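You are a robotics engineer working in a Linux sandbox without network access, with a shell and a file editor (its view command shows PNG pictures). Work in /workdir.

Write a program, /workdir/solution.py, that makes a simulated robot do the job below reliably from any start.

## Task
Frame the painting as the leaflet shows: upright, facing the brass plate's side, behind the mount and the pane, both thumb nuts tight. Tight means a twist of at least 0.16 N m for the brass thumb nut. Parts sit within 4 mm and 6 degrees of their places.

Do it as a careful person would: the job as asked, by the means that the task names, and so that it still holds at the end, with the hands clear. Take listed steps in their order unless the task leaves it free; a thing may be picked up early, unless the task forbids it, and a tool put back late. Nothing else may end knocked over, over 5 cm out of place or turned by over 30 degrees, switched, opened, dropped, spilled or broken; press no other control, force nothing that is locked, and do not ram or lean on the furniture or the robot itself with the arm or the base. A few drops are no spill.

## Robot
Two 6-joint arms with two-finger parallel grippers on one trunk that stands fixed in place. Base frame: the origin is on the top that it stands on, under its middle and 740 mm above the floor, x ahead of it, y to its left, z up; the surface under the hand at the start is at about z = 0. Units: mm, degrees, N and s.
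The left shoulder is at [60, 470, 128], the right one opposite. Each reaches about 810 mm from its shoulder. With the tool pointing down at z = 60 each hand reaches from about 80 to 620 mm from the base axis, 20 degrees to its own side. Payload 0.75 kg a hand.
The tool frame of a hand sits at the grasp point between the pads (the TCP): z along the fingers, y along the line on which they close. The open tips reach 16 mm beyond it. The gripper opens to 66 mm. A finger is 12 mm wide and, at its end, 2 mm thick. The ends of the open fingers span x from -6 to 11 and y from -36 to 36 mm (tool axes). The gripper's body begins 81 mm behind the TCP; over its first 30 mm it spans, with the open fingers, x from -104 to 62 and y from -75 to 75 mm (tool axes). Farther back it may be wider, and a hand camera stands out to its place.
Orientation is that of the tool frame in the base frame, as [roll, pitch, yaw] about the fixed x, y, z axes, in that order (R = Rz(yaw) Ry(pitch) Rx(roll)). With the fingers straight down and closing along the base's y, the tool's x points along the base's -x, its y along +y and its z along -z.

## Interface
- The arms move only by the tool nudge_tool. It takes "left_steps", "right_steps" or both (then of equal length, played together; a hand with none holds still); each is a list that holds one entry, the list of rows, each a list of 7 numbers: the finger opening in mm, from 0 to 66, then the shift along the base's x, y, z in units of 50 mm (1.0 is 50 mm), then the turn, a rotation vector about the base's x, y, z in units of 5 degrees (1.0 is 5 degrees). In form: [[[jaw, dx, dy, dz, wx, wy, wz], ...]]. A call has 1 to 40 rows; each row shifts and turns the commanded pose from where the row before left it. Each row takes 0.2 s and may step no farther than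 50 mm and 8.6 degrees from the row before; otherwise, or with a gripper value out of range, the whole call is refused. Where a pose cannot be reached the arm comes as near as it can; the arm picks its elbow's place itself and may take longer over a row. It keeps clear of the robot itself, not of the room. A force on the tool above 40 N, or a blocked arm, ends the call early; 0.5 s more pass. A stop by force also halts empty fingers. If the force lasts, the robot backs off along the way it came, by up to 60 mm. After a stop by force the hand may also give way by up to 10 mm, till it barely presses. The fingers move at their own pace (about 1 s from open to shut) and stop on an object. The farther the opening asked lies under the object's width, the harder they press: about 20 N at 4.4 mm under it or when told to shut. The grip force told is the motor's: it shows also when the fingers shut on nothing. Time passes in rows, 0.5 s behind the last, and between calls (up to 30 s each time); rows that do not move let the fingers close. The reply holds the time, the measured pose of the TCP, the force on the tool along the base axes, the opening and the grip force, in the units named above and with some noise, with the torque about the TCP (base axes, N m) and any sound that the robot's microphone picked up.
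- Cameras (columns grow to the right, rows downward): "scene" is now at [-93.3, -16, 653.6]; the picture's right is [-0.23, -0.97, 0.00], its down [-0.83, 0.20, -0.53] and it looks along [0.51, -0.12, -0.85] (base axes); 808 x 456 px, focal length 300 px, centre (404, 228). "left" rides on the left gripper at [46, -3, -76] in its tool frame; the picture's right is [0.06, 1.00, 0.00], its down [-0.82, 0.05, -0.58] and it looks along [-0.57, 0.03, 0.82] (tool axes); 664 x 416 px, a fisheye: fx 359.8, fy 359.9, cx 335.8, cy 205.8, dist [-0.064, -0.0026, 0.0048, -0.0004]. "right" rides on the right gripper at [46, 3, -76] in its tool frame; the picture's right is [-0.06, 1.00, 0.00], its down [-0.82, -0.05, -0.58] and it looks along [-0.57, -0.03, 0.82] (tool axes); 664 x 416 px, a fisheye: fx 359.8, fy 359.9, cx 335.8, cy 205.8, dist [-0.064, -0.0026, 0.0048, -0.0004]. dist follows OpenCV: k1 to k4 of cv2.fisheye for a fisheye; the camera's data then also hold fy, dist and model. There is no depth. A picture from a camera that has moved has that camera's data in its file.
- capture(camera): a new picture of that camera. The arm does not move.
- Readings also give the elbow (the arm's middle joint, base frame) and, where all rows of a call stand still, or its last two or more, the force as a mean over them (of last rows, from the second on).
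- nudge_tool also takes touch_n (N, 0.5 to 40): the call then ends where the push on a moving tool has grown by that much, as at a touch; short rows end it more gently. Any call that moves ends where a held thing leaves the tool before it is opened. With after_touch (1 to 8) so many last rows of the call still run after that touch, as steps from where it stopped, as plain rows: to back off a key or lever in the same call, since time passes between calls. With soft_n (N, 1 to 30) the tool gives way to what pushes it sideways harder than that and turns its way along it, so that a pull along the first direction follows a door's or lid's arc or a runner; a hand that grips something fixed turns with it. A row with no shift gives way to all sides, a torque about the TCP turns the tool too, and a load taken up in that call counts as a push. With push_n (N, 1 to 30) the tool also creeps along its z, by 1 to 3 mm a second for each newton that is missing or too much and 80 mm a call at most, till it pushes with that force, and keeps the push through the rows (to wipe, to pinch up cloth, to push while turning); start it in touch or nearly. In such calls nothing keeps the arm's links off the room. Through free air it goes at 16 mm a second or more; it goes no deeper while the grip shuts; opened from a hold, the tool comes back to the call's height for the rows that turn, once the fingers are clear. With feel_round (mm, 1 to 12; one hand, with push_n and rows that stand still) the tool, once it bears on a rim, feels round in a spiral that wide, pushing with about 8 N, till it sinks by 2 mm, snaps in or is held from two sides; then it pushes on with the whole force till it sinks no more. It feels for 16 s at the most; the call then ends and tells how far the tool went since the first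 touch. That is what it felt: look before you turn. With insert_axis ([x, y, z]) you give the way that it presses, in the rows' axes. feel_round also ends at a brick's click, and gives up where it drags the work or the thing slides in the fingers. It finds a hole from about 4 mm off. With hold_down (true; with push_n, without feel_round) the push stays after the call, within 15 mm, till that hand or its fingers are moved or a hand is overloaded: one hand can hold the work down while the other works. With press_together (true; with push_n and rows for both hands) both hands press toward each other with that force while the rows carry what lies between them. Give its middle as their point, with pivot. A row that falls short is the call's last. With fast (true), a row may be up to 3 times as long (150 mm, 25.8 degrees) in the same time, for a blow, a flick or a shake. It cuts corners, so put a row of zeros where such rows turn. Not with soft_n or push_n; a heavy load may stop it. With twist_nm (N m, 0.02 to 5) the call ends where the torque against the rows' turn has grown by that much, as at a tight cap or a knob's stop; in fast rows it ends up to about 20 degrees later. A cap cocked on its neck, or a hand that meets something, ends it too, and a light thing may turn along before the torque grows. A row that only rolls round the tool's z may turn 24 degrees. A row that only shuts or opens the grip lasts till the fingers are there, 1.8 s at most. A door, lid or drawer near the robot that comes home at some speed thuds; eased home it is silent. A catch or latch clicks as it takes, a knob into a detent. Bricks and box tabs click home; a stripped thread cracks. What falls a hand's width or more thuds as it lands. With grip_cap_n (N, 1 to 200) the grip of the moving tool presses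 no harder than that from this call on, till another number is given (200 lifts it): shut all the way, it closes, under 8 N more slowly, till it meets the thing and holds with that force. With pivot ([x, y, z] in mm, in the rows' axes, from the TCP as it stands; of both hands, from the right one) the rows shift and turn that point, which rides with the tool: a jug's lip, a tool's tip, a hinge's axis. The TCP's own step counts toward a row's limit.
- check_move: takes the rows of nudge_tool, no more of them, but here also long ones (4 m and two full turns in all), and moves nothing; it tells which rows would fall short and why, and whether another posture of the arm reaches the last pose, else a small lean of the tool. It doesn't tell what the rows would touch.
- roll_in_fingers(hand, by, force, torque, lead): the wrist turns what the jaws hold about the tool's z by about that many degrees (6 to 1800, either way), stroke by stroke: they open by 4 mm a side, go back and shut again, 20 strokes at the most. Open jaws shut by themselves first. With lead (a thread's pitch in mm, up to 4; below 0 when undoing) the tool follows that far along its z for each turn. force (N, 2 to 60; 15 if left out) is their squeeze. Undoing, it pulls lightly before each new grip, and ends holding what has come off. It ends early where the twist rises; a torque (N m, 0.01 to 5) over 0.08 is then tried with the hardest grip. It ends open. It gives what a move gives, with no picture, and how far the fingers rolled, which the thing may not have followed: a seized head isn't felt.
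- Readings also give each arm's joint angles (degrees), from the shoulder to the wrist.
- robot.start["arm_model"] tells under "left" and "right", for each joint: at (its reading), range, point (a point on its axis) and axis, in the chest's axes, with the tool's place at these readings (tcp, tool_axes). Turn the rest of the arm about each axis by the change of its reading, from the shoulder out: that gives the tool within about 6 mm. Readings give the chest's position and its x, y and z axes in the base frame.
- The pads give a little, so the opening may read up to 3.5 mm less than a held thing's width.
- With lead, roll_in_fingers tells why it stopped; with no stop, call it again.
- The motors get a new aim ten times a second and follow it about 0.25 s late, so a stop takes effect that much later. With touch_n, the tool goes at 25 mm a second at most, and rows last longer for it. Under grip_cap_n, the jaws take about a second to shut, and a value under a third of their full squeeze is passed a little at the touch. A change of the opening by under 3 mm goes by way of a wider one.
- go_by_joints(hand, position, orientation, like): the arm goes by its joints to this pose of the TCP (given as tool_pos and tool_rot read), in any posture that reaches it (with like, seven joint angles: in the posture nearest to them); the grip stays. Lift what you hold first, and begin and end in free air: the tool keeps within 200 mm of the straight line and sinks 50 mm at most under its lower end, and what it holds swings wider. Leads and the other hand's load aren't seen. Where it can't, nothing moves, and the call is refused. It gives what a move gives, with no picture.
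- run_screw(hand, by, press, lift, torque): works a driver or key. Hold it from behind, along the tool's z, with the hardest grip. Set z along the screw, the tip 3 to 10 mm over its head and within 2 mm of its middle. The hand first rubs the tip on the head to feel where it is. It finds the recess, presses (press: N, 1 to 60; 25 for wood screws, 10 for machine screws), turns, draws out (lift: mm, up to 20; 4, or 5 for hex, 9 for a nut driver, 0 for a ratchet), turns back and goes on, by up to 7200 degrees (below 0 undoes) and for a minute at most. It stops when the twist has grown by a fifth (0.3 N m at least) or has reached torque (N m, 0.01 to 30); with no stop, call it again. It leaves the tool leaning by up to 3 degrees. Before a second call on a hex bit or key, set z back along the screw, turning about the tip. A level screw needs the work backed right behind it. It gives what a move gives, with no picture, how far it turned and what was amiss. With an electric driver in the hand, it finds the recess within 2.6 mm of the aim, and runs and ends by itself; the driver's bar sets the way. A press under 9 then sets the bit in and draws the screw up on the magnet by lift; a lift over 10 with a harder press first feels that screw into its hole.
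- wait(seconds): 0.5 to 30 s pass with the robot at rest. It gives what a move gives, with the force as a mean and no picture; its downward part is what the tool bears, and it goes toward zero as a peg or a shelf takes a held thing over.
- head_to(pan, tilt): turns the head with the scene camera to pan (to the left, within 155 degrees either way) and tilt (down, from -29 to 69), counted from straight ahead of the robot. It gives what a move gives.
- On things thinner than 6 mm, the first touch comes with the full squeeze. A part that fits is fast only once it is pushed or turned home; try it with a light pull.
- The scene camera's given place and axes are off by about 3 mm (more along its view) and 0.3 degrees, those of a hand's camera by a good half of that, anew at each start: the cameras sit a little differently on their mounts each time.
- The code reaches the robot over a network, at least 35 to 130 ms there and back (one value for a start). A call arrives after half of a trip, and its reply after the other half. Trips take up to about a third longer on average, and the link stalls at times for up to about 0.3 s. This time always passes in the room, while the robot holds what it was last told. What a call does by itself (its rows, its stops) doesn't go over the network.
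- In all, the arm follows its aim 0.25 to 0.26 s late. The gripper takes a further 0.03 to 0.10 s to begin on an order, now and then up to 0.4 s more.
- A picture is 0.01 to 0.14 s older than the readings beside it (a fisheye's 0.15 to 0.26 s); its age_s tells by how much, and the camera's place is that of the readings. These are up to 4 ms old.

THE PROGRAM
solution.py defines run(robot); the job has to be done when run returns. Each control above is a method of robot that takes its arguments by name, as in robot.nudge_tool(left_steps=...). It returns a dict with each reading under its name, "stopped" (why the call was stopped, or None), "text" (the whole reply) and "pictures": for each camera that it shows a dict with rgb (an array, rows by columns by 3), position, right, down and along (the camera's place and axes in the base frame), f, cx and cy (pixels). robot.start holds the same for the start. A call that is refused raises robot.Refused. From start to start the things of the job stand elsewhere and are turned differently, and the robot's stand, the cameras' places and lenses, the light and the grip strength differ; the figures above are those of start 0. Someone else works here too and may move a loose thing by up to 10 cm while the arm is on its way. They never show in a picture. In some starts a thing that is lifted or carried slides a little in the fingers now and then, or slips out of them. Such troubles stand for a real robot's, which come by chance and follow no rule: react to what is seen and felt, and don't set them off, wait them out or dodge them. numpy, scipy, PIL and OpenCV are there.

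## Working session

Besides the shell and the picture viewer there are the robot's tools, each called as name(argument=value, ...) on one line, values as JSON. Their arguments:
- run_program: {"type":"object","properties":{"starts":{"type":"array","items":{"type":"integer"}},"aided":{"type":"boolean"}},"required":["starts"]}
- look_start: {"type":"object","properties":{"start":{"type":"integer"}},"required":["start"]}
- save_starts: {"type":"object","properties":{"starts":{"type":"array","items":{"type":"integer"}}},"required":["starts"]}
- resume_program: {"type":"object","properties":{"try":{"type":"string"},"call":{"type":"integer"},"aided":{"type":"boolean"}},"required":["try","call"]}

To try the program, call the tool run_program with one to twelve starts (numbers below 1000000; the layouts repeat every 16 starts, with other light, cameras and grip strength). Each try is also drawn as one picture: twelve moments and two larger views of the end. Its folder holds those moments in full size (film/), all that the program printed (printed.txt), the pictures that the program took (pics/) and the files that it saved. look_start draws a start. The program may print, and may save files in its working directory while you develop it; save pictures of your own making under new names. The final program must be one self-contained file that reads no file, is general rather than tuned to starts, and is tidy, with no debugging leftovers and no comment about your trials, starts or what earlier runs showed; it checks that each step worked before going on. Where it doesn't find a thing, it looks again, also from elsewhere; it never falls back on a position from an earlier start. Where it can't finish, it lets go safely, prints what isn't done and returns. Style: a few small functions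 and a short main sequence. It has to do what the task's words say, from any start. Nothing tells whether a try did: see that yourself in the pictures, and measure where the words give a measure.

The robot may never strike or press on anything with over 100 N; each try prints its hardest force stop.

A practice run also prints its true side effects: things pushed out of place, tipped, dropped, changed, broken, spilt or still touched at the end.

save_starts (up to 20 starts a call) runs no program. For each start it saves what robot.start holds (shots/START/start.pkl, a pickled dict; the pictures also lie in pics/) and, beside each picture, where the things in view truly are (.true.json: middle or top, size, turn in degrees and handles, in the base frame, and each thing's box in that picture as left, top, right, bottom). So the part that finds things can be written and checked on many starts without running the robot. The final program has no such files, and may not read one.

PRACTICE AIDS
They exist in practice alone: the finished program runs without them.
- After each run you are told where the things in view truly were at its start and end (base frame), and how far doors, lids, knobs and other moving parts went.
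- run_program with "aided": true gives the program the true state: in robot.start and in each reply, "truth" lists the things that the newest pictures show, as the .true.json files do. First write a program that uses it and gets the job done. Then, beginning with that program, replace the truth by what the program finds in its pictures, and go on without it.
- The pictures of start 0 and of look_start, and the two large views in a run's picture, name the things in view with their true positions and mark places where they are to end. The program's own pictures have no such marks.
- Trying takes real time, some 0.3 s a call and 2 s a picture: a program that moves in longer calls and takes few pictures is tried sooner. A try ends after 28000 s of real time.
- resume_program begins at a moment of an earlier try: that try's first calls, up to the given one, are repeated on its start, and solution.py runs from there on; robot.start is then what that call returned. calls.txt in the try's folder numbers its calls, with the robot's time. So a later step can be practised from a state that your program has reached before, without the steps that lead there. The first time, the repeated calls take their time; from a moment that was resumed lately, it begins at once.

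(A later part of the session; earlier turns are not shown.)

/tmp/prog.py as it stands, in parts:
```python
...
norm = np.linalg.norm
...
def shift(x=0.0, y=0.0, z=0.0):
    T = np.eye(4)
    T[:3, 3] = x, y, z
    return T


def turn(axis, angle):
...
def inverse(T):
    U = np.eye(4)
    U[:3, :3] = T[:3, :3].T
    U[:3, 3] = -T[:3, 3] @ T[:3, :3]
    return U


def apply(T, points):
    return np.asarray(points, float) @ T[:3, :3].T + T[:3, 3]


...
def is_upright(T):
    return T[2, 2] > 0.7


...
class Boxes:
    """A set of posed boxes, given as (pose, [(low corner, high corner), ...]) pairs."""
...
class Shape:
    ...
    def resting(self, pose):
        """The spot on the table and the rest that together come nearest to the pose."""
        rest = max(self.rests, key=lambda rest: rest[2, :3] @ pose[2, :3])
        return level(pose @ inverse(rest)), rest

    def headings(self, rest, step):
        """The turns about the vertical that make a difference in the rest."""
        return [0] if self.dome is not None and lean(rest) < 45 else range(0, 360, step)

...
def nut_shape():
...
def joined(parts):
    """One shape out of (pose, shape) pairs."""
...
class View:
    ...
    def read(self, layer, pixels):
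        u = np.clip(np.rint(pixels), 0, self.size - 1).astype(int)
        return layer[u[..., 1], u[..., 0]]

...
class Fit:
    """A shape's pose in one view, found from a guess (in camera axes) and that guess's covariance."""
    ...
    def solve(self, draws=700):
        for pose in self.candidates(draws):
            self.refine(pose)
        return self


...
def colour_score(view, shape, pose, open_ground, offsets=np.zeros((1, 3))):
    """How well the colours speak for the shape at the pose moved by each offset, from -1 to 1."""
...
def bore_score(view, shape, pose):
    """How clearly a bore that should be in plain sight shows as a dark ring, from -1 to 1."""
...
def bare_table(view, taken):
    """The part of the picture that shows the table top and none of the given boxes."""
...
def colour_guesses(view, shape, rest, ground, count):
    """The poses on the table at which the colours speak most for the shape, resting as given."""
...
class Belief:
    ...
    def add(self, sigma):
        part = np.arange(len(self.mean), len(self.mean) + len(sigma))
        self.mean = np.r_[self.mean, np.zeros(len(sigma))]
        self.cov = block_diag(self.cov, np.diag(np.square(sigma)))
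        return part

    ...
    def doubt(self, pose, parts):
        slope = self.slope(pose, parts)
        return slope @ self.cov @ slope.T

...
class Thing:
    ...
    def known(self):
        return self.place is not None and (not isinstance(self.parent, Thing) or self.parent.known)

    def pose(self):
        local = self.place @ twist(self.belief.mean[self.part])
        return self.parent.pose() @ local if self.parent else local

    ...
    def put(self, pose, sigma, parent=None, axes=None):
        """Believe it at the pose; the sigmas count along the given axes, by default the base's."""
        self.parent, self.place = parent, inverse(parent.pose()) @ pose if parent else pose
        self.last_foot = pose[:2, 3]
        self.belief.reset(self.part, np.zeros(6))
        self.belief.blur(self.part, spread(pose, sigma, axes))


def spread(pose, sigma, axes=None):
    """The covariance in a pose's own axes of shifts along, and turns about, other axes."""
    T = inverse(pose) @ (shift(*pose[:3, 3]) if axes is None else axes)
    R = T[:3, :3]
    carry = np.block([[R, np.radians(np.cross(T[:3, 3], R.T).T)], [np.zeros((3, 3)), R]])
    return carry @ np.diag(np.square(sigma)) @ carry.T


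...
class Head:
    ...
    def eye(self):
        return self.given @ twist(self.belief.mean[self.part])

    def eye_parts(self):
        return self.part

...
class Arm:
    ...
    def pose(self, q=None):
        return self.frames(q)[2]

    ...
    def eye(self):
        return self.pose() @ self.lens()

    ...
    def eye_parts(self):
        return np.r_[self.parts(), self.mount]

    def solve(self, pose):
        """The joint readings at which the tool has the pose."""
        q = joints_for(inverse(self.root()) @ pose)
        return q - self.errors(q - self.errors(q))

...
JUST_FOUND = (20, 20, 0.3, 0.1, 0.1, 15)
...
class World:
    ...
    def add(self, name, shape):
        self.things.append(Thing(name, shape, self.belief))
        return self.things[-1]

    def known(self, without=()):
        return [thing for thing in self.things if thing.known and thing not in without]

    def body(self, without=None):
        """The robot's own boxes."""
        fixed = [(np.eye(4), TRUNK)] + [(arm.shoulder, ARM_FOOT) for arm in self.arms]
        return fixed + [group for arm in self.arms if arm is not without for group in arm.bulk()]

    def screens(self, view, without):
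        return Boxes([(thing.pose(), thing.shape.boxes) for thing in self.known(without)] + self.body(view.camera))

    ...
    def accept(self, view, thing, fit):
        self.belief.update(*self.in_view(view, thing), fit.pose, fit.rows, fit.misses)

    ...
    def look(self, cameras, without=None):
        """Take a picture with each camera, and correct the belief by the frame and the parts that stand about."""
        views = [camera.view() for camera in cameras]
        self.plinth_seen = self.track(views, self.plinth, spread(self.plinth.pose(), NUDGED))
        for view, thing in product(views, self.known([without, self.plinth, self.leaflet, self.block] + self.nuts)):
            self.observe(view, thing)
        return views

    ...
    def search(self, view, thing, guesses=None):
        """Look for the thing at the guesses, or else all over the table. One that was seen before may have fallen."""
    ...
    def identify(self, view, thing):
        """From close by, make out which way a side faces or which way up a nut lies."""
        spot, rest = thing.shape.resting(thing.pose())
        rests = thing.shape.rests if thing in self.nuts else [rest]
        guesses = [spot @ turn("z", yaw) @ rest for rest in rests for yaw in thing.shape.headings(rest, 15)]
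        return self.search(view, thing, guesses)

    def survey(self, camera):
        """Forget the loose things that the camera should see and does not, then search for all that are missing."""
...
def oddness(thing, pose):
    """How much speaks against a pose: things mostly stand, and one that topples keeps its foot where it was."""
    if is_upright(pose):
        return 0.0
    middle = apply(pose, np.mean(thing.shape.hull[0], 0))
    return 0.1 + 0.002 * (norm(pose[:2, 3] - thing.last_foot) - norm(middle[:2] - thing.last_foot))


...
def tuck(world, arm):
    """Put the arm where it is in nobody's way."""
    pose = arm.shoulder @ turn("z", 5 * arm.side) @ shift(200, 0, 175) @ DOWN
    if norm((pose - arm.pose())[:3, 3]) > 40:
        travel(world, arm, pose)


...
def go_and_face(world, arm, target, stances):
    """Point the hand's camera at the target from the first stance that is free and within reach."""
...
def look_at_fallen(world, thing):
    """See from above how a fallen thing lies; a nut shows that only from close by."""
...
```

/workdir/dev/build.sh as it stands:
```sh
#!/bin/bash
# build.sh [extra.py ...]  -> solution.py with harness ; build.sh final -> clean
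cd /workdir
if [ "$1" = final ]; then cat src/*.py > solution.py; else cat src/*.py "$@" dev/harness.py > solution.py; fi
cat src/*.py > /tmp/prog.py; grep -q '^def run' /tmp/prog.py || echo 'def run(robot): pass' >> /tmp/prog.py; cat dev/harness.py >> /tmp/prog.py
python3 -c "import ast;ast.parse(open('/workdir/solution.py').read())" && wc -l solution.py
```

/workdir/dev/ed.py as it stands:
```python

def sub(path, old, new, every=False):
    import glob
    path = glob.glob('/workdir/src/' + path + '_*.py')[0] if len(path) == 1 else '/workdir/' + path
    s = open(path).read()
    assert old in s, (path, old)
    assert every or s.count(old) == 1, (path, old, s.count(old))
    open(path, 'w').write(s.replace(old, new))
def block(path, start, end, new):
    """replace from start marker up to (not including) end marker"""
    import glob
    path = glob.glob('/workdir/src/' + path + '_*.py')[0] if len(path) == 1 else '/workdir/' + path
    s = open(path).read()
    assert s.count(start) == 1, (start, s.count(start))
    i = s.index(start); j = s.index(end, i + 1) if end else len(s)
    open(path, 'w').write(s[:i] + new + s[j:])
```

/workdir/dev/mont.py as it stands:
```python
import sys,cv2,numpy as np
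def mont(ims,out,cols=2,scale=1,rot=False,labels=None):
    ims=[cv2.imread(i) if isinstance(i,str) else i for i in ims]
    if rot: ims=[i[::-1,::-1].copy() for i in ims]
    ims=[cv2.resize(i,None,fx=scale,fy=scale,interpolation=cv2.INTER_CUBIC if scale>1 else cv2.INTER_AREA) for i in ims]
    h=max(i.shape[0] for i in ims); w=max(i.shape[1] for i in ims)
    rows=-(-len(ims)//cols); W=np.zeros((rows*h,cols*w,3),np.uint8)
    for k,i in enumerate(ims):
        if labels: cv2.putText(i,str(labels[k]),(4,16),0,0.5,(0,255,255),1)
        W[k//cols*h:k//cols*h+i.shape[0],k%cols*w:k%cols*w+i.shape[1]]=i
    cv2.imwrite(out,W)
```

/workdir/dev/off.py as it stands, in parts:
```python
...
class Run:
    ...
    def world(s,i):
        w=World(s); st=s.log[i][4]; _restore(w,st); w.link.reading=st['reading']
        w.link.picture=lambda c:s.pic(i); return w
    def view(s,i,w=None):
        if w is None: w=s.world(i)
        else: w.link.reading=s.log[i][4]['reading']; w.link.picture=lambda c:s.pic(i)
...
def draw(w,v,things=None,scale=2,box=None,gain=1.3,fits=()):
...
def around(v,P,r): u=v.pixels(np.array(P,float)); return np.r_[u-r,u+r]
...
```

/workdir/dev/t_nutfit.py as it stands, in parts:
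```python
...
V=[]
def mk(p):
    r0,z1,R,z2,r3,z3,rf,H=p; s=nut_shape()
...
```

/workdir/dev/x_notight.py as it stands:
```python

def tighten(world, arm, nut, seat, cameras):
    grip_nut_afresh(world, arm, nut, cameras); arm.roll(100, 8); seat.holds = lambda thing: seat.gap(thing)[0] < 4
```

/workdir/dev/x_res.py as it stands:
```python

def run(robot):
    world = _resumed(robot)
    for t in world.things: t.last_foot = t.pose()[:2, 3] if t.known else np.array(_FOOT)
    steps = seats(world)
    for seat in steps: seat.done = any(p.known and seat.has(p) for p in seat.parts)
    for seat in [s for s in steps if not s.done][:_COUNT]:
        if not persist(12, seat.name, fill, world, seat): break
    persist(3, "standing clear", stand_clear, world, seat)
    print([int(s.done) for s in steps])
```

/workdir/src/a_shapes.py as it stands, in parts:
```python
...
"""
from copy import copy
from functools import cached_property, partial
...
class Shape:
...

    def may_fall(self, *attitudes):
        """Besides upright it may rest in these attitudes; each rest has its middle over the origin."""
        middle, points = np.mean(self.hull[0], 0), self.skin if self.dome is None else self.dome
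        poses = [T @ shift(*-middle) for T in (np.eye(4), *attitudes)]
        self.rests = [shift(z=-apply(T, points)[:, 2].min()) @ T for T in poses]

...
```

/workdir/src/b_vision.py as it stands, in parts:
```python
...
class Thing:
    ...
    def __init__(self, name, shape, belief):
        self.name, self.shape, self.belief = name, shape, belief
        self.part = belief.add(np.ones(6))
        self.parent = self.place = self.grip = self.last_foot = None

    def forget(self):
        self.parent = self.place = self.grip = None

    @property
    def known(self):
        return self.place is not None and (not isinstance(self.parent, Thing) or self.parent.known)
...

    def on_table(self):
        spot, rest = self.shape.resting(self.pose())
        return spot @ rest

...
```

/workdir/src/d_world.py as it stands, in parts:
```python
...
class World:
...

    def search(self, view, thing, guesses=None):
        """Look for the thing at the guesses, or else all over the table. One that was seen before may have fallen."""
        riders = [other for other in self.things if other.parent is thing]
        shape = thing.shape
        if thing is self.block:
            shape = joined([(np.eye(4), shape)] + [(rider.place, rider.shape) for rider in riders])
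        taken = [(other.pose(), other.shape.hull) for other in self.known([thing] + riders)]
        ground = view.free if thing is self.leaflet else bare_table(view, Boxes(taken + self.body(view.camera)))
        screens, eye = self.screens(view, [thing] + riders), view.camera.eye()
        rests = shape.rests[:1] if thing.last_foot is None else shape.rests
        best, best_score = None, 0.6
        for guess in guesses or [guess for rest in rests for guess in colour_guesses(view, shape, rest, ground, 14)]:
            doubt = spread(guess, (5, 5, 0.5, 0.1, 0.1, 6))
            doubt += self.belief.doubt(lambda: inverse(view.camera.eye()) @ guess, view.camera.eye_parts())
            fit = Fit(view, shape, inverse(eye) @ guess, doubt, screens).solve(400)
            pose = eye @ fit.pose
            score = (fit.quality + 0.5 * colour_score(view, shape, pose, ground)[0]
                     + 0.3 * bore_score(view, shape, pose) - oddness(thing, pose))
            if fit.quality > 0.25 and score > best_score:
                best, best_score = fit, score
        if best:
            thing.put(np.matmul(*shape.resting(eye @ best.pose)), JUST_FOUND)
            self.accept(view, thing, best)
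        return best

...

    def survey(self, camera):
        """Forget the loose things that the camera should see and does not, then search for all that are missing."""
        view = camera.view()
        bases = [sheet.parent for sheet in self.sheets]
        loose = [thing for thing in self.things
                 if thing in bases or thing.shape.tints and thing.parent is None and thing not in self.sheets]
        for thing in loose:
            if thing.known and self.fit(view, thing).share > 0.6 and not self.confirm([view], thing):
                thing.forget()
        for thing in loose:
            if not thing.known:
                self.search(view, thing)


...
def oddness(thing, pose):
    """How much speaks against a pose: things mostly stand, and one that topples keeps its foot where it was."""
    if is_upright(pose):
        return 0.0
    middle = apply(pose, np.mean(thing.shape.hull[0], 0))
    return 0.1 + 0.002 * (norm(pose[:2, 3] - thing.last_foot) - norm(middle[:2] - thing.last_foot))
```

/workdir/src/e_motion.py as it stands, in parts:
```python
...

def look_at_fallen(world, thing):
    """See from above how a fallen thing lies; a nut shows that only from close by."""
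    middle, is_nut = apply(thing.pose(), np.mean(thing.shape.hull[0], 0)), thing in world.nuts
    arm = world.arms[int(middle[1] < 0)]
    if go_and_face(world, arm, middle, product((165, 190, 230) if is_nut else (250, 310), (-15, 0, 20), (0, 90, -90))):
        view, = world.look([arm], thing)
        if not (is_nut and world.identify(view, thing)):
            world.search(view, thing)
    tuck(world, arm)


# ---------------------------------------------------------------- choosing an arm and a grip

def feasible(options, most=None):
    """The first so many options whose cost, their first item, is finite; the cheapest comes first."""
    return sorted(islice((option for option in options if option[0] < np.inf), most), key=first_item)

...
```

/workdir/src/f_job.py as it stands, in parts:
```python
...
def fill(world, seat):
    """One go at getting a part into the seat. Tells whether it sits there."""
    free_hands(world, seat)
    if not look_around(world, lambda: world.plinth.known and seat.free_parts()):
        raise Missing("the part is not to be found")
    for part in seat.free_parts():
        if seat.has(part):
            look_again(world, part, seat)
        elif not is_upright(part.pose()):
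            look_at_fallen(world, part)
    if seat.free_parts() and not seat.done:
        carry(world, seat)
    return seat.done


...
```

```bash
cd /workdir/dev && cat > t_x.py <<'E'
from off import *
R=Run('019_start30'); ims=[]; raw=[]
for i in map(int,sys.argv[1:]):
    w,v=R.view(i); 
    t=min([t for t in w.nuts if t.known],key=lambda t:norm((inverse(v.camera.eye())@t.pose())[:2,3])); t.last_foot=t.pose()[:2,3]
    e=v.camera.eye()[:3,3]-t.pose()[:3,3]
    f=w.identify(v,t); P=t.pose(); tl=degrees(acos(np.clip(P[2,2],-1,1)))
    print('%d(d%.0f,a%.0f):%s'%(i,norm(e),degrees(acos(e[2]/norm(e))),'none' if not f else '%.0f/%.0f q%.2f b%.1f'%(tl,degrees(atan2(P[1,2],P[0,2])) if 20<tl<160 else 0,f.quality,bore_score(v,t.shape,P))))
    ims.append(cv2.resize(draw(w,v,[t],4,around(v,apply(P,(0,0,10.5)),40),1.0),(300,300)))
cv2.imwrite('../pics/a.png',np.vstack([np.hstack(ims[:4]),np.hstack(ims[4:8])]))
E
grep -nE "< search q" ../runs/019_start30/trace.txt | tail -8 | cut -c1-90; python3 t_x.py 364 370 420 426 604 528 531 367
```

```text
722:560 < search q0.57 thumb nut10[169.9 -60.2 21.0 | -180.0 -0.0 -178.5]
780:582 < search q0.57 thumb nut10[209.6 -179.8 20.8 | -180.0 0.0 146.9]
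838:604 < search q0.64 thumb nut10[291.7 -169.3 11.8 | -179.1 90.0 124.8]
899:627 < search q0.72 thumb nut10[250.6 -260.6 21.0 | 180.0 0.0 -30.2]
919:632 < search q0.70 thumb nut10[250.5 -260.5 20.9 | -180.0 -0.0 -30.6]
980:657 < search q0.68 thumb nut10[286.7 -170.6 11.8 | 9.0 90.0 -54.0]
1043:682 < search q0.73 thumb nut10[252.2 -260.7 21.0 | -180.0 -0.0 -28.9]
1063:687 < search q0.70 thumb nut10[252.3 -260.7 20.9 | -180.0 -0.0 -27.2]
364(d164,a23):90/152 q0.65 b0.0
370(d155,a70):90/-29 q0.54 b1.0
420(d161,a43):90/122 q0.65 b0.5
426(d153,a25):0/0 q0.64 b0.0
604(d161,a44):90/-55 q0.63 b0.0
528(d221,a30):0/0 q0.67 b0.0
531(d65,a102):noneTraceback (most recent call last):
  File "/workdir/dev/t_x.py", line 9, in <module>
    ims.append(cv2.resize(draw(w,v,[t],4,around(v,apply(P,(0,0,10.5)),40),1.0),(300,300)))
               ~~~~~~~~~~^^^^^^^^^^^^^^^^^^^^^^^^^^^^^^^^^^^^^^^^^^^^^^^^^^^^^^^^^^^^^^^^
cv2.error: OpenCV(4.12.0) /io/opencv/modules/imgproc/src/resize.cpp:4208: error: (-215:Assertion failed) !ssize.empty() in function 'resize'
```

View /workdir/pics/a.png

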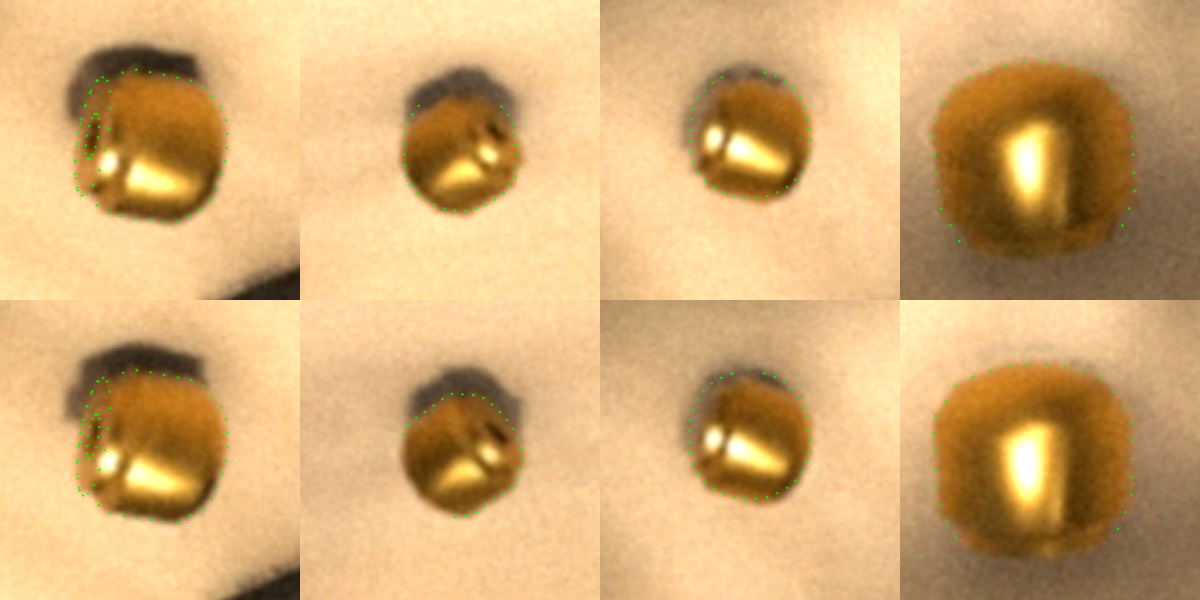

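```bash
cd /workdir/dev && sed -i 's/t=min(\[t for t in w.nuts if t.known\]/t=min([t for t in w.nuts if t.known and not t.parent]/' t_x.py && python3 t_x.py 364 370 420 426 604 528 531 657
```

```text
364(d164,a23):90/152 q0.65 b0.0
370(d155,a70):90/-29 q0.54 b1.0
420(d161,a43):90/122 q0.65 b0.5
426(d153,a25):0/0 q0.64 b0.0
604(d161,a44):90/-55 q0.63 b0.0
528(d221,a30):0/0 q0.67 b0.0
531(d154,a17):180/0 q0.60 b1.0
657(d163,a44):90/-59 q0.69 b0.0
```

View /workdir/pics/a.png

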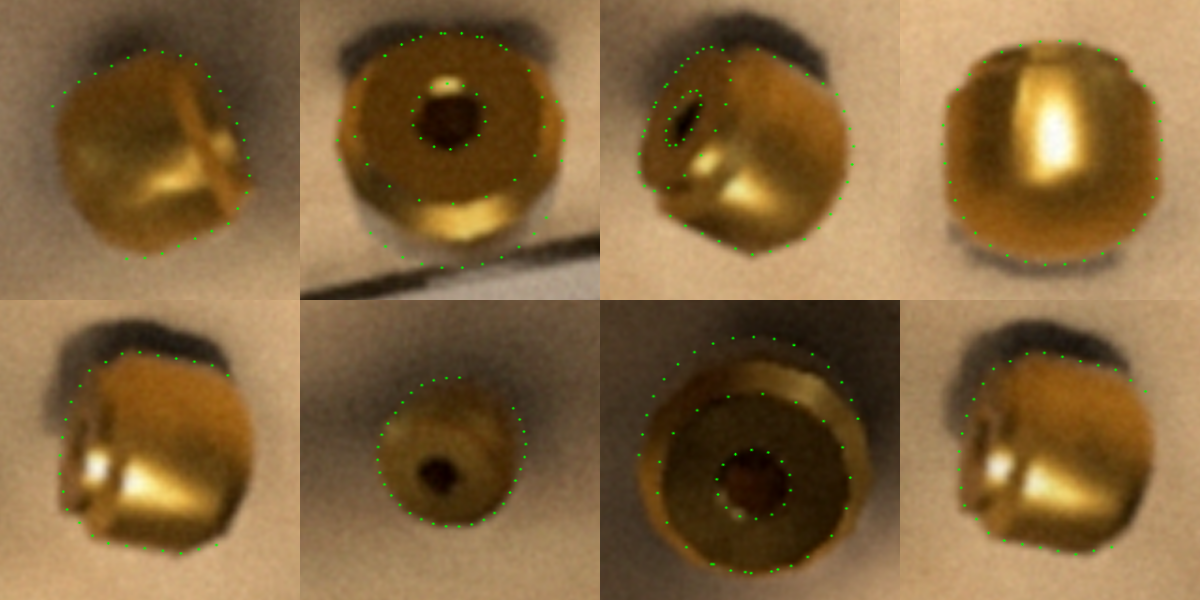

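```bash
cd /workdir/dev && cat t_nutfit.py; cat > t_y.py <<'E'
from off import *
R=Run('019_start30'); ims=[]
for i in map(int,sys.argv[1:]):
    w,v=R.view(i); 
    t=min([t for t in w.nuts if t.known and t.parent is not w.plinth],key=lambda t:norm((inverse(v.camera.eye())@t.pose())[:2,3]))
    P=t.pose(); e=(inverse(P)@v.camera.eye())[:3,3]; print(i,norm(e).round(),degrees(acos(e[2]/norm(e))))
    ims.append(cv2.resize(draw(w,v,[t],4,around(v,apply(P,(0,0,10.5)),40*160/norm(e)),1.2),(300,300)))
cv2.imwrite('../pics/a.png',np.vstack([np.hstack(ims[:4]),np.hstack(ims[4:8])]))
E
awk '$1>=368 && $1<=386 || $1>=424 && $1<=440' ../runs/019_start30/trace.txt | grep "capture r" | tr '\n' ' '
```

```text
from off import *
import re
V=[]
def mk(p):
    r0,z1,R,z2,r3,z3,rf,H=p; s=nut_shape()
    s.dome=np.vstack(rings([(r0,0),(R,z1),(R,z2),(r3,z3),(rf,H)],48)); return s
def add(R,i,k,flip=False):
    w,v=R.view(i); t=w.things[k]
    if not t.known: return
    if flip:
        P=t.pose(); t.put(shift(*P[:2,3])@t.shape.rests[2],(3,3,.3,.1,.1,1))
    else: w.belief.blur(t.part,np.diag([2,2,.2,0,0,0]))
    f=w.fit(v,t)
    if f.quality>.35 and f.share>.9: V.append((v,f.pose,w.screens(v,[t]),flip,np.diag([.5,.5,.5,.02,.02,.02])))
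for name in ('013_start17','013_start18','013_start26','013_start38','013_start32','013_start45'):
    R=Run(name)
    for i in R.caps[-2:]:
        for k in (9,10): add(R,i,k)
    for l in open(R.dir+'/trace.txt'):
        m=re.match(r'(\d+) +\> pick +\w+ thumb nut(\d+)',l)
        if m: c=[i for i in R.caps if i>int(m[1])]; add(R,c[1],int(m[2]))
R=Run('014_start30')
for i in (296,298,389,391,477,479,562,564,654): 
    if i in R.caps: add(R,i,9,True)
R=Run('017_start30')
for i in (397,403,413,415,432,441,448,458,467,476,484,507):
    w,v=R.view(i); t=w.things[9]; T=[x for x in R.log[i][3]['truth'] if 'nut' in x['name'] and x['centre'][2]<100][0]
    s=mk([9.7,5,11.8,16,9.6,19.5,5,21]); c=apply(t.pose(),(0,0,10.5)); F=[]
    for a in range(0,360,15 if T['tilt']<170 else 360):
        g=shift(*c[:2],11.5)@turn('z',a)@turn('y',T['tilt'])@shift(z=-10.5)
        F.append(Fit(v,s,inverse(v.camera.eye())@g,spread(g,(4,4,2,.5,.5,6)),w.screens(v,[t])).solve())
    f=max(F,key=lambda f:f.quality); P=v.camera.eye()@f.pose; print(i,round(f.quality,2),round(degrees(atan2(P[1,2],P[0,2]))),end='; ')
    V.append((v,f.pose,w.screens(v,[t]),True,spread(P,(.7,.7,.7,.3,.3,2))))
print(len(V),sum(x[3] for x in V))
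def ev(p):
    s=mk(p); q=[]
    for v,P,sc,fl,C in V:
        f=Fit(v,s,P,C,sc); f.refine(P); q.append(f.quality)
    q=np.array(q); fl=np.array([x[3] for x in V]); return (q[fl].mean()+2*q[~fl].mean())/3,q[fl].mean(),q[~fl].mean()
p=np.array([9.7,5,11.8,16,9.6,19.5,5,21.]); best=ev(p); print(best)
for it,sc in enumerate((1,1,.5,.5)):
    for j,st in enumerate((.5,.5,.15,.6,.5,.5,1,.4)):
        for s in (1,-1):
            while True:
                q=p.copy(); q[j]+=s*st*sc; e=ev(q)
                if e[0]>best[0]: p,best=q,e
                else: break
    print(p,best,flush=True)
370 capture right 372 capture right 377 capture right 380 capture right 426 capture right 428 capture right 434 capture right 437 capture right 
```

```bash
cd /workdir/dev && python3 t_y.py 372 377 380 426 428 434 437 341
```

```text
372 137.0 17.905865159796072
377 105.0 10.78773536911729
380 105.0 11.273448506734024
426 153.0 65.41974924950213
428 132.0 67.9465997033431
434 98.0 72.58359022602427
437 102.0 72.86289886193127Traceback (most recent call last):
  File "/workdir/dev/t_y.py", line 4, in <module>
    w,v=R.view(i);
        ~~~~~~^^^
  File "/workdir/dev/off.py", line 21, in view
    if w is None: w=s.world(i)
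                    ~~~~~~~^^^
  File "/workdir/dev/off.py", line 18, in world
    w=World(s); st=s.log[i][4]; _restore(w,st); w.link.reading=st['reading']
                                ~~~~~~~~^^^^^^
  File "/tmp/prog.py", line 1840, in _restore
    w.belief.mean, w.belief.cov, w.head.given = s['mean'].copy(), s['cov'].copy(), s['given'].copy()
                                                ~^^^^^^^^
TypeError: list indices must be integers or slices, not str
```

```bash
cd /workdir/dev && python3 t_y.py 372 377 380 426 428 434 437 407 && ls -la ../pics/a.png
```

```text
372 137.0 17.905865159796072
377 105.0 10.78773536911729
380 105.0 11.273448506734024
426 153.0 65.41974924950213
428 132.0 67.9465997033431
434 98.0 72.58359022602427
437 102.0 72.86289886193127
407 86.0 167.71580843380033
-rw-r--r-- 1 agent agent 894202 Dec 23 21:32 ../pics/a.png
```

View /workdir/pics/a.png

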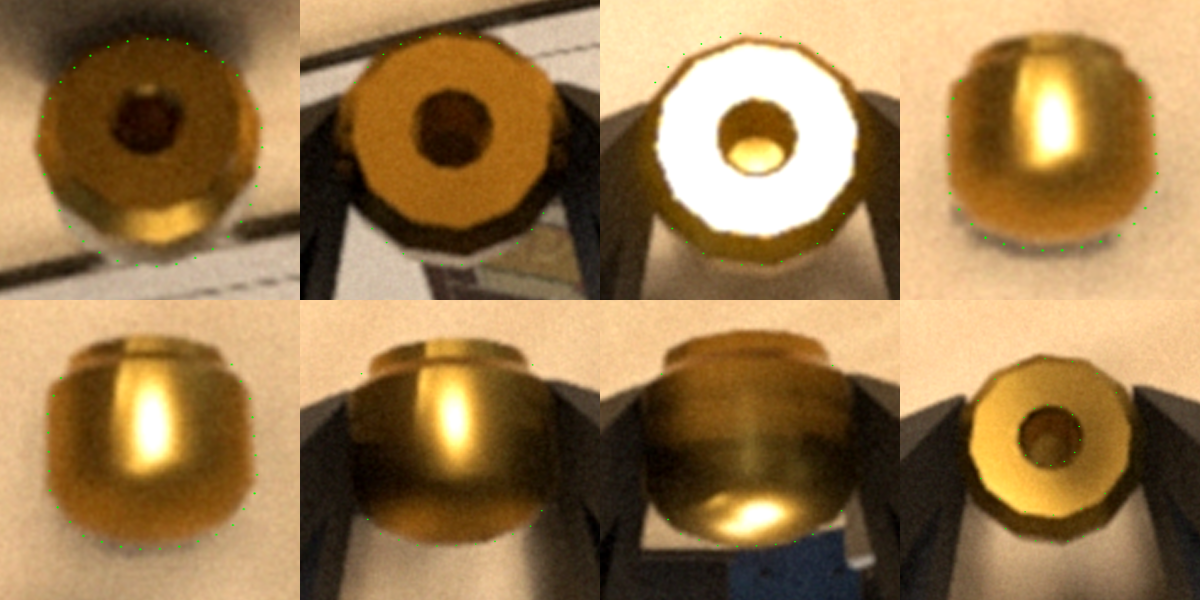

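```bash
cd /workdir/dev && python3 - <<'E'
s=open('t_nutfit.py').read()
s=s.replace("r0,z1,R,z2,r3,z3,rf,H=p; s=nut_shape()","r0,z1,R,z2,r3,z3,rf,H,R2=p; s=nut_shape()").replace("(R,z2)","(R2,z2)")
s=s.replace("mk([9.7,5,11.8,16,9.6,19.5,5,21])","mk([9.7,5.3,11.8,15.4,8.8,19.5,5,21,11.3])")
s=s.replace("print(len(V),","""R=Run('019_start30')
for i,k,tilt,a in ((364,9,90,-28),(370,9,90,-28),(372,9,90,-28),(420,9,90,122),(426,9,90,122),(428,9,90,122),(604,10,90,123),(657,10,90,120),(528,10,180,0),(531,10,180,0),(367,10,180,0),(328,9,180,0),(395,9,180,0),(582,10,180,0),(627,10,180,0),(323,10,180,0)):
    w,v=R.view(i); t=w.things[k]; t.last_foot=t.pose()[:2,3]; w.identify(v,t)
    s=mk([9.7,5.3,11.8,15.4,8.8,19.5,5,21,11.]); c=apply(t.pose(),(0,0,10.5))
    g=shift(*c[:2],11.5 if tilt==90 else 10.5)@turn('z',a)@turn('y',tilt)@shift(z=-10.5)
    f=Fit(v,s,inverse(v.camera.eye())@g,spread(g,(2,2,2,.5,.5,4)),w.screens(v,[t])).solve(); print(i,round(f.quality,2),bore_score(v,s,v.camera.eye()@f.pose),end='; ')
    V.append((v,f.pose,w.screens(v,[t]),True,spread(g,(.7,.7,1.5,.3,.3,2))))
print(len(V),""")
s=s.replace("p=np.array([9.7,5,11.8,16,9.6,19.5,5,21.])","p=np.array([9.7,5.3,11.8,15.4,8.8,19.5,5,21.,11.8])").replace("(.5,.5,.15,.6,.5,.5,1,.4)","(.5,.5,.15,.6,.5,.5,1,.4,.3)")
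s=s.replace("(q[fl].mean()+2*q[~fl].mean())/3","(q[fl].mean()+q[~fl].mean())/2")
open('t_nutfit2.py','w').write(s)
E
timeout 560 python3 t_nutfit2.py
```

```text
397 0.52 15; 403 0.56 -69; 413 0.64 -143; 415 0.58 -36; 432 0.72 98; 441 0.69 99; 448 0.71 98; 458 0.57 97; 467 0.64 99; 476 0.62 98; 484 0.65 96; 507 0.58 -53; 364 0.51 0.0; 370 0.53 1.0; 372 0.64 1.0; 420 0.59 0.17692596; 426 0.63 0.0; 428 0.51 0.0; 604 0.52 0.0; 657 0.57 0.0; 528 0.61 1.0; 531 0.55 1.0; 367 0.79 1.0; 328 0.73 1.0; 395 0.69 1.0; 582 0.63 1.0; 627 0.66 1.0; 323 0.61 1.0; 72 35
(np.float64(0.6590029902758352), np.float64(0.6010506473087169), np.float64(0.7169553332429536))
[ 9.7  5.3 11.8 15.4  8.3 19.5  5.  21.  11.8] (np.float64(0.661967784129347), np.float64(0.6084665502209742), np.float64(0.7154690180377199))
[ 9.7  5.3 11.8 15.4  8.3 19.5  5.  21.  11.8] (np.float64(0.661967784129347), np.float64(0.6084665502209742), np.float64(0.7154690180377199))
[ 9.45  5.55 11.8  15.4   8.3  19.5   5.   21.   11.8 ] (np.float64(0.6634027367544382), np.float64(0.607198314593571), np.float64(0.7196071589153052))
[ 9.45  5.55 11.8  15.4   8.3  19.5   5.   21.   11.8 ] (np.float64(0.6634027367544382), np.float64(0.607198314593571), np.float64(0.7196071589153052))
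```

```bash
cd /workdir/dev && cat > t_x.py <<'E'
from off import *
R=Run('019_start30')
for i,k in ((364,9),(370,9),(420,9),(426,9),(604,10),(657,10),(528,10),(531,10),(450,9),(466,9),(297,10)):
    w,v=R.view(i); t=w.things[k]; t.last_foot=t.pose()[:2,3]; sh=t.shape
    spot,_=sh.resting(t.pose()); eye=v.camera.eye(); sc=w.screens(v,[t]); res={}
    for rest in sh.rests:
        for yaw in range(0,360,15):
            g=spot@turn('z',yaw)@rest
            d=spread(g,(5,5,.5,.1,.1,6))+w.belief.doubt(lambda: inverse(v.camera.eye())@g,v.camera.eye_parts())
            f=Fit(v,sh,inverse(eye)@g,d,sc).solve(400); P=eye@f.pose; tl=round(degrees(acos(np.clip(rest[2,2],-1,1))))
            key=(tl,int(round(degrees(atan2(P[1,2],P[0,2]))/30)*30) if 20<tl<160 else 0)
            s=f.quality+.5*colour_score(v,sh,P,v.free)[0]+.3*bore_score(v,sh,P)
            res.setdefault(key,[]).append(s)
    print(i,*['%d/%d:%.2f(%.2f)'%(*k,max(x),x[0]) for k,x in sorted(res.items(),key=lambda kv:-max(kv[1]))[:5]],'up %.2f'%max(res[0,0]))
E
python3 t_x.py
```

```text
364 90/150:1.15(1.00) 90/-30:1.05(1.05) 90/-120:1.03(1.03) 90/30:1.02(1.01) 0/0:1.02(0.97) up 1.02
370 90/-30:1.34(1.28) 90/150:1.13(1.13) 125/150:1.11(1.02) 90/-150:1.04(1.04) 90/90:1.01(0.96) up 1.00
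420 90/120:1.30(1.30) 90/-60:1.21(1.05) 90/-150:1.00(0.92) 0/0:1.00(0.91) 90/-120:1.00(0.97) up 1.00
426 90/120:1.18(1.18) 0/0:1.14(1.14) 90/-60:1.09(0.95) 125/120:1.03(1.03) 90/-150:1.00(0.97) up 1.14
604 90/-60:1.05(0.83) 125/-120:1.02(0.93) 90/120:0.99(0.99) 90/-150:0.97(0.97) 90/150:0.93(0.69) up 0.92
657 90/-60:1.10(1.10) 90/-150:1.04(1.04) 90/120:1.04(1.04) 0/0:1.03(0.86) 90/150:0.98(0.98) up 1.03
528 180/0:1.36(1.24) 0/0:1.21(1.15) 90/-150:1.07(1.07) 90/150:1.03(1.03) 90/60:1.01(1.00) up 1.21
531 180/0:1.39(1.31) 0/0:0.98(0.90) 90/90:0.96(0.96) 90/0:0.94(0.88) 90/60:0.93(0.93) up 0.98
450 0/0:1.12(1.07) 90/90:1.08(1.08) 90/-60:1.03(1.03) 90/-120:1.01(1.01) 90/-90:1.01(0.95) up 1.12
466 0/0:1.13(1.08) 90/-150:1.07(0.96) 90/-60:1.05(0.92) 90/90:1.05(1.05) 90/60:1.03(1.03) up 1.13
297 0/0:1.27(1.26) 90/150:1.03(1.03) 90/-180:1.00(1.00) 90/90:1.00(1.00) 90/-60:0.97(0.97) up 1.27
```

```bash
cd /workdir/dev && python3 - <<'E'
from ed import *
block('d','    def search(self','    def survey(self','''    def search(self, view, thing, guesses=None, votes=None):
        """Look for the thing at the guesses, or else all over the table. One that was seen before may have fallen.

        The votes gather, from view to view, what speaks for each of the guesses.
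        """
        riders = [other for other in self.things if other.parent is thing]
        shape = thing.shape
        if thing is self.block:
            shape = joined([(np.eye(4), shape)] + [(rider.place, rider.shape) for rider in riders])
        taken = [(other.pose(), other.shape.hull) for other in self.known([thing] + riders)]
        ground = view.free if thing is self.leaflet else bare_table(view, Boxes(taken + self.body(view.camera)))
        screens, eye = self.screens(view, [thing] + riders), view.camera.eye()
        rests = shape.rests[:1] if thing.last_foot is None else shape.rests
        guesses = guesses or [guess for rest in rests for guess in colour_guesses(view, shape, rest, ground, 14)]
        votes, found = Counter() if votes is None else votes, []
        for number, guess in enumerate(guesses):
            doubt = spread(guess, (5, 5, 0.5, 0.1, 0.1, 6))
            doubt += self.belief.doubt(lambda: inverse(view.camera.eye()) @ guess, view.camera.eye_parts())
            fit = Fit(view, shape, inverse(eye) @ guess, doubt, screens).solve(400)
            pose = eye @ fit.pose
            score = fit.quality + 0.5 * colour_score(view, shape, pose, ground)[0] + 0.3 * bore_score(view, shape, pose)
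            votes[number] += score
            if fit.quality > 0.25 and score > 0.6 + oddness(thing, pose):
                found.append((votes[number] - oddness(thing, pose), fit))
        _, best = max(found, key=first_item, default=(0, None))
        if best:
            thing.put(np.matmul(*shape.resting(eye @ best.pose)), JUST_FOUND)
            self.accept(view, thing, best)
        return best

    def identify(self, view, thing, votes=None):
        """From close by, make out which way a side faces or which way up a nut lies."""
        spot, rest = thing.shape.resting(thing.pose())
        guesses = [shift(*spot[:3, 3]) @ turn("z", yaw) @ each
                   for each in (thing.shape.rests if thing in self.nuts else [rest])
                   for yaw in thing.shape.headings(each, 15)]
        return self.search(view, thing, guesses, votes)

''')
sub('a','from copy import copy','from collections import Counter\nfrom copy import copy')
block('e','def look_at_fallen','# ---------------------------------------------------------------- choosing an arm','''def look_at_fallen(world, thing):
    """See how a thing lies that may have fallen: a side from above, a nut from close by and from three sides."""
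    arm, is_nut, votes = world.arms[int(thing.middle()[1] < 0)], thing in world.nuts, Counter()
    rounds = [product((250, 310), (0, 20), (0, 90, -90))]
    if is_nut:
        rounds = [product((175, 220), (25, 10), [0], np.add(swing, (0, 20, -20, 180))) for swing in (55, -55, 0)]
    for stances in rounds:
        if go_and_face(world, arm, thing.middle(), stances):
            view, = world.look([arm], thing)
            if not (is_nut and world.identify(view, thing, votes)):
                world.search(view, thing)
    thing.strayed = False
    tuck(world, arm)


''')
sub('b','''        self.parent = self.place = self.grip = self.last_foot = None

    def forget(self):
        self.parent = self.place = self.grip = None
''','''        self.parent = self.place = self.grip = self.last_foot = None
        self.strayed = False

    def forget(self):
        self.parent = self.place = self.grip = None
        self.strayed = True
''')
sub('b','''    def on_table(self):''','''    def middle(self):
        return apply(self.pose(), self.shape.middle())

    def on_table(self):''')
sub('a','''    def may_fall(self''','''    def middle(self):
        return np.mean(self.hull[0], 0)

    def may_fall(self''')
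sub('a','''        middle, points = np.mean(self.hull[0], 0), self.skin if self.dome is None else self.dome
        poses = [T @ shift(*-middle) for T in (np.eye(4), *attitudes)]''','''        points = self.skin if self.dome is None else self.dome
        poses = [T @ shift(*-self.middle()) for T in (np.eye(4), *attitudes)]''')
sub('d','middle = apply(pose, np.mean(thing.shape.hull[0], 0))','middle = apply(pose, thing.shape.middle())')
sub('f','        elif not is_upright(part.pose()):','        elif not is_upright(part.pose()) or part.strayed and part in world.nuts:')
E
cd .. && dev/build.sh dev/x_state.py dev/x_res.py dev/x_notight.py && cat dev/t_ident.py | head -30 && cd dev && timeout 500 python3 t_ident.py '014*' | cut -c1-200
```

```text
1955 solution.py
from off import *
import re
for d in sorted(glob.glob('/workdir/runs/'+sys.argv[1])):
    name=d.split('/')[-1]; R=Run(name); out=[]
    for l in open(d+'/trace.txt'):
        m=re.match(r'(\d+) +\> pick +\w+ (side|thumb nut)(\d+)',l)
        if not m: continue
        c=[i for i in R.caps if i>int(m[1])]
        if not c or R.log[c[0]][2]['camera']=='scene': continue
        w,v=R.view(c[0]); t=w.things[int(m[3])]
        if not t.known or t.parent: continue
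        t.last_foot=t.pose()[:2,3]
        T=min([x for x in R.log[c[0]][3]['truth'] if x['name'].split()[-1]==t.name.split()[-1]],key=lambda x:norm(x['centre'][:2]-t.pose()[:2,3]),default=None)
        S=[]; old=prog.bore_score
        prog.bore_score=lambda *a:(S.append(old(*a)),S[-1])[1]
        f=w.identify(v,t); how=''
        if not f: f=w.search(v,t); how='*'
        prog.bore_score=old
        if not f or T is None: out.append(f'{c[0]}:none'); continue
        P=t.pose(); yaw=degrees(atan2(P[1,0],P[0,0])); tilt=degrees(acos(np.clip(P[2,2],-1,1)))
        bad=abs(tilt-T['tilt'])>20 or (m[2]=='side' and abs((yaw-T['yaw']+180)%360-180)>8)
        out.append('%s%s%.2f/%.1f%s'%(m[2][0],how,f.quality,bore_score(v,t.shape,P),' BAD%d'%c[0] if bad else ''))
    print(name,*out,flush=True)
014_start13 s0.61/1.0 s0.60/1.0
014_start15 s0.60/1.0 s0.71/1.0 t0.73/0.0 t0.66/0.0 t0.68/0.0
014_start19 s0.64/1.0 s0.75/1.0 t0.73/0.0 t0.85/0.0 t0.78/1.0 t0.75/1.0 t0.77/1.0 t0.78/1.0 t0.77/1.0 t0.76/1.0 t0.78/0.8
014_start21 s0.68/1.0 s0.70/1.0 t0.68/0.0 t0.72/0.0 t0.73/0.0 t0.72/0.0
014_start23 s0.74/1.0 s0.63/1.0 t0.74/0.0 t0.76/0.0 t0.62/0.0 t0.79/0.0
014_start25 s0.68/1.0 s0.72/1.0 t0.71/0.0 t0.78/0.0 t0.76/0.0
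014_start28 s0.65/1.0 s0.76/1.0 t0.74/0.0 t0.66/0.0 t0.73/0.0
014_start30 s0.60/1.0 s0.57/1.0 s0.64/1.0 s0.63/1.0 s0.68/1.0 s0.67/1.0 t0.79/0.0 t0.62/1.0 t0.73/1.0 t0.59/1.0 t0.69/1.0 t0.75/1.0 t0.72/1.0 t0.61/1.0
014_start31 s0.64/1.0 s0.67/1.0 t0.77/0.0 t0.76/0.0 t0.66/0.0
014_start33 s0.77/1.0 s0.62/1.0 s0.59/1.0 t0.78/0.0 t0.71/0.0 t0.73/0.0 t0.66/0.0
014_start34 s0.68/1.0 s0.77/1.0 t0.72/0.0 t0.71/0.0 t0.69/0.0
014_start36 s0.76/1.0 s0.69/1.0 s0.68/1.0 t0.78/0.0 t0.77/0.0 t0.79/0.0 t0.76/0.0
```

resume_program(try="014_start30", call=293, aided=true)

```text
start 30: the program ran to its end; ended at 1279 s after 224 calls; force stops 0; side effects: none; picture: runs/020_start30/film.png
truly, at the start (base frame, mm): grooved frame side middle [173.0, -84.0, 52.0], turned -5.0 degrees; grooved frame side middle [180.0, -235.0, 52.0], turned 56.0 degrees; wheat field painting middle [164.0, 305.0, 65.0], turned -98.0 degrees; cream window mount middle [273.0, 289.0, 65.0], turned -98.0 degrees; clear pane middle [219.0, 297.0, 65.0], turned -98.0 degrees; frame top rail middle [299.0, -253.0, 11.0], turned 71.0 degrees; brass thumb nut middle [147.0, -367.0, 11.0], turned -129.0 degrees; brass thumb nut middle [357.0, -404.0, 11.0], turned -93.0 degrees; slate plinth middle [280.0, 0.0, 83.0], turned -90.0 degrees; slotted block middle [219.0, 297.0, 15.0], turned -98.0 degrees; leaflet middle [498.0, -391.0, 133.0], turned -91.0 degrees
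truly, at the end (base frame, mm): grooved frame side middle [280.0, 84.0, 88.0], turned 89.0 degrees; grooved frame side middle [280.0, -83.0, 88.0], turned -90.0 degrees; wheat field painting middle [289.0, 1.0, 87.0], turned -90.0 degrees; cream window mount middle [280.0, 2.0, 87.0], turned -90.0 degrees; clear pane middle [271.0, 1.0, 87.0], turned -90.0 degrees; frame top rail middle [280.0, 0.0, 146.0], turned 90.0 degrees; brass thumb nut middle [281.0, -86.0, 172.0], turned -100.0 degrees; brass thumb nut middle [175.0, -60.0, 11.0], turned -147.0 degrees; leaflet middle [498.0, -391.0, 133.0], turned -91.0 degrees; slotted block middle [219.0, 297.0, 15.0], turned -98.0 degrees
right thumb nut: the thumb nut is not where it was
right thumb nut: the thumb nut is not where it was
left thumb nut: the thumb nut is not where it was
left thumb nut: the thumb nut is not where it was
left thumb nut: the thumb nut is not where it was
left thumb nut: the thumb nut is not where it was
left thumb nut: the thumb nut is not where it was
left thumb nut: the thumb nut is not where it was
left thumb nut: the thumb nut is not where it was
left thumb nut: the thumb nut is not where it was
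left thumb nut: the thumb nut is not where it was
left thumb nut: the thumb nut is not where it was
left thumb nut: the thumb nut is not where it was
[1, 1, 1, 1, 1, 1, 1, 0]
calls 517 cpu 108 troubles 13
```

```bash
cd /workdir && grep -nE "> look_at_fallen|> pick|> put_down|TROUBLE|< search|< choose|> insert" runs/020_start30/trace.txt | sed 's/thumb nut/n/g; s/the commanded pose is now the measured one//' | cut -c1-150 | head -62
```

```text
13:295 < search q0.90 n9[335.2 -426.1 11.8 | 156.7 90.0 21.7]
15:295 < choose (9.04 right grip[0.0 6.4 16.3 | -180.0 -20.0 -90.0] [330.0 -260.0 0.0 | 0.0 0.0 0.0])
16:295 > pick  right n10[142.7 -368.2 -0.2 | 0.0 -0.0 -59.9] grip[0.0 6.4 16.3 | -180.0 -20.0 -90.0] 35
22:297 < search q0.75 n10[142.7 -368.0 -0.2 | 0.0 -0.0 -1.8]
23:297 TROUBLE the n is not where it was
40:300 < choose (9.08 right grip[5.5 3.2 16.3 | 180.0 -20.0 -150.0] [330.0 -260.0 0.0 | 0.0 0.0 60.0])
41:300 > pick  right n10[142.6 -367.9 -0.2 | 0.0 -0.0 -2.0] grip[5.5 3.2 16.3 | 180.0 -20.0 -150.0] 35
47:302 < search q0.77 n10[142.8 -367.9 -0.1 | 0.0 -0.0 -2.1]
73:319 > put_down  n10[147.0 -364.1 47.1 | 0.4 0.2 -3.4] [330.0 -260.0 0.0 | 0.0 0.0 60.0]
111:338 < choose (2.10 right grip[3.0 -1.8 18.0 | 180.0 0.0 150.0] 2)
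112:338 > pick  right n10[330.2 -257.9 -0.0 | -0.0 0.0 60.5] grip[3.0 -1.8 18.0 | 180.0 0.0 150.0] 35
118:340 < search q0.71 n10[331.0 -259.2 -0.1 | 0.0 -0.0 -1.4]
119:340 TROUBLE the n is not where it was
136:343 < choose (2.14 right grip[3.0 1.7 18.0 | -180.0 0.0 -150.0] 1)
137:343 > pick  right n10[330.9 -259.0 -0.2 | 0.0 -0.0 -0.6] grip[3.0 1.7 18.0 | -180.0 0.0 -150.0] 35
143:345 < search q0.66 n10[330.7 -259.0 -0.1 | 0.0 -0.0 -1.6]
169:362 > insert  n10[330.3 -258.5 34.7 | 0.2 -0.1 -4.2] right n 1
232:394 > look_at_fallen  n9[335.6 -426.9 11.8 | 124.4 90.0 -10.6]
238:396 < search q0.76 n9[330.0 -433.0 0.1 | -0.0 0.0 1.9]
244:398 < search q0.70 n9[329.0 -436.2 20.9 | 180.0 -0.0 -179.3]
250:400 < search q0.65 n9[329.9 -435.2 20.9 | -180.0 -0.0 178.1]
254:401 < choose (10.56 right grip[-1.8 -3.0 0.0 | 0.0 0.0 60.0] [170.0 -60.0 21.0 | 180.0 0.0 30.0])
255:401 > pick  right n9[329.9 -435.2 20.9 | -180.0 -0.0 178.1] grip[-1.8 -3.0 0.0 | 0.0 0.0 60.0] 35
277:410 > put_down  n9[330.1 -434.6 55.2 | -179.8 -0.6 177.9] [170.0 -60.0 21.0 | 180.0 0.0 30.0]
303:421 > look_at_fallen  n9[171.6 -60.5 21.0 | 180.0 -0.0 30.0]
309:423 < search q0.77 n9[172.0 -58.1 -0.0 | -0.0 0.0 2.7]
313:424 < choose (2.18 left grip[-3.0 1.7 18.0 | 180.0 0.0 -30.0] 2)
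314:424 > pick  left n9[172.0 -58.1 -0.0 | -0.0 0.0 2.7] grip[-3.0 1.7 18.0 | 180.0 0.0 -30.0] 35
320:426 < search q0.56 n9[170.0 -60.0 21.0 | -180.0 0.0 178.9]
321:426 TROUBLE the n is not where it was
334:429 > look_at_fallen  n9[170.5 -60.1 21.2 | -180.0 0.0 179.8]
340:431 < search q0.73 n9[171.8 -58.7 -0.0 | -0.0 -0.0 0.5]
344:432 < choose (2.18 left grip[-3.0 -1.8 18.0 | 180.0 0.0 30.0] 1)
345:432 > pick  left n9[171.8 -58.7 -0.0 | -0.0 -0.0 0.5] grip[-3.0 -1.8 18.0 | 180.0 0.0 30.0] 35
351:434 < search q0.57 n9[170.7 -59.9 20.9 | -180.0 -0.0 -178.9]
352:434 TROUBLE the n is not where it was
366:438 > look_at_fallen  n9[171.0 -60.0 21.0 | -180.0 -0.0 -178.1]
372:440 < search q0.77 n9[171.7 -58.5 -0.0 | -0.0 -0.0 -2.0]
376:441 < choose (2.18 left grip[-3.5 0.0 18.0 | 180.0 0.0 -0.0] 0)
377:441 > pick  left n9[171.7 -58.5 -0.0 | -0.0 -0.0 -2.0] grip[-3.5 0.0 18.0 | 180.0 0.0 -0.0] 35
383:443 < search q0.57 n9[170.8 -59.9 21.0 | -180.0 -0.0 -177.9]
384:443 TROUBLE the n is not where it was
397:446 > look_at_fallen  n9[171.2 -60.0 21.1 | -180.0 -0.0 -177.0]
403:448 < search q0.77 n9[171.9 -58.5 -0.0 | -0.0 0.0 -1.6]
407:449 < choose (3.15 left grip[-3.0 1.7 18.0 | 180.0 0.0 -30.0] 2)
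408:449 > pick  left n9[171.9 -58.5 -0.0 | -0.0 0.0 -1.6] grip[-3.0 1.7 18.0 | 180.0 0.0 -30.0] 35
414:451 < search q0.63 n9[170.2 -60.1 21.0 | -180.0 -0.0 179.4]
415:451 TROUBLE the n is not where it was
428:454 > look_at_fallen  n9[170.7 -60.2 21.2 | -180.0 0.0 179.8]
434:456 < search q0.74 n9[172.0 -58.4 -0.1 | -0.0 -0.0 -0.1]
438:457 < choose (2.90 left grip[-0.0 -3.5 18.0 | 180.0 0.0 90.0] 0)
439:457 > pick  left n9[172.0 -58.4 -0.1 | -0.0 -0.0 -0.1] grip[-0.0 -3.5 18.0 | 180.0 0.0 90.0] 35
446:460 < search q0.61 n9[170.3 -60.1 21.1 | 180.0 -0.0 178.6]
447:460 TROUBLE the n is not where it was
461:464 > look_at_fallen  n9[170.6 -60.2 21.2 | 180.0 0.0 178.4]
467:466 < search q0.75 n9[171.5 -59.0 -0.1 | -0.0 0.0 -2.8]
471:467 < choose (3.16 left grip[-3.0 -1.8 18.0 | 180.0 0.0 30.0] 1)
472:467 > pick  left n9[171.5 -59.0 -0.1 | -0.0 0.0 -2.8] grip[-3.0 -1.8 18.0 | 180.0 0.0 30.0] 35
478:469 < search q0.51 n9[170.2 -60.6 20.9 | -180.0 0.0 177.4]
479:469 TROUBLE the n is not where it was
493:473 > look_at_fallen  n9[170.8 -60.5 21.1 | -180.0 0.0 177.0]
499:475 < search q0.76 n9[172.0 -58.7 -0.1 | -0.0 -0.0 1.9]
```

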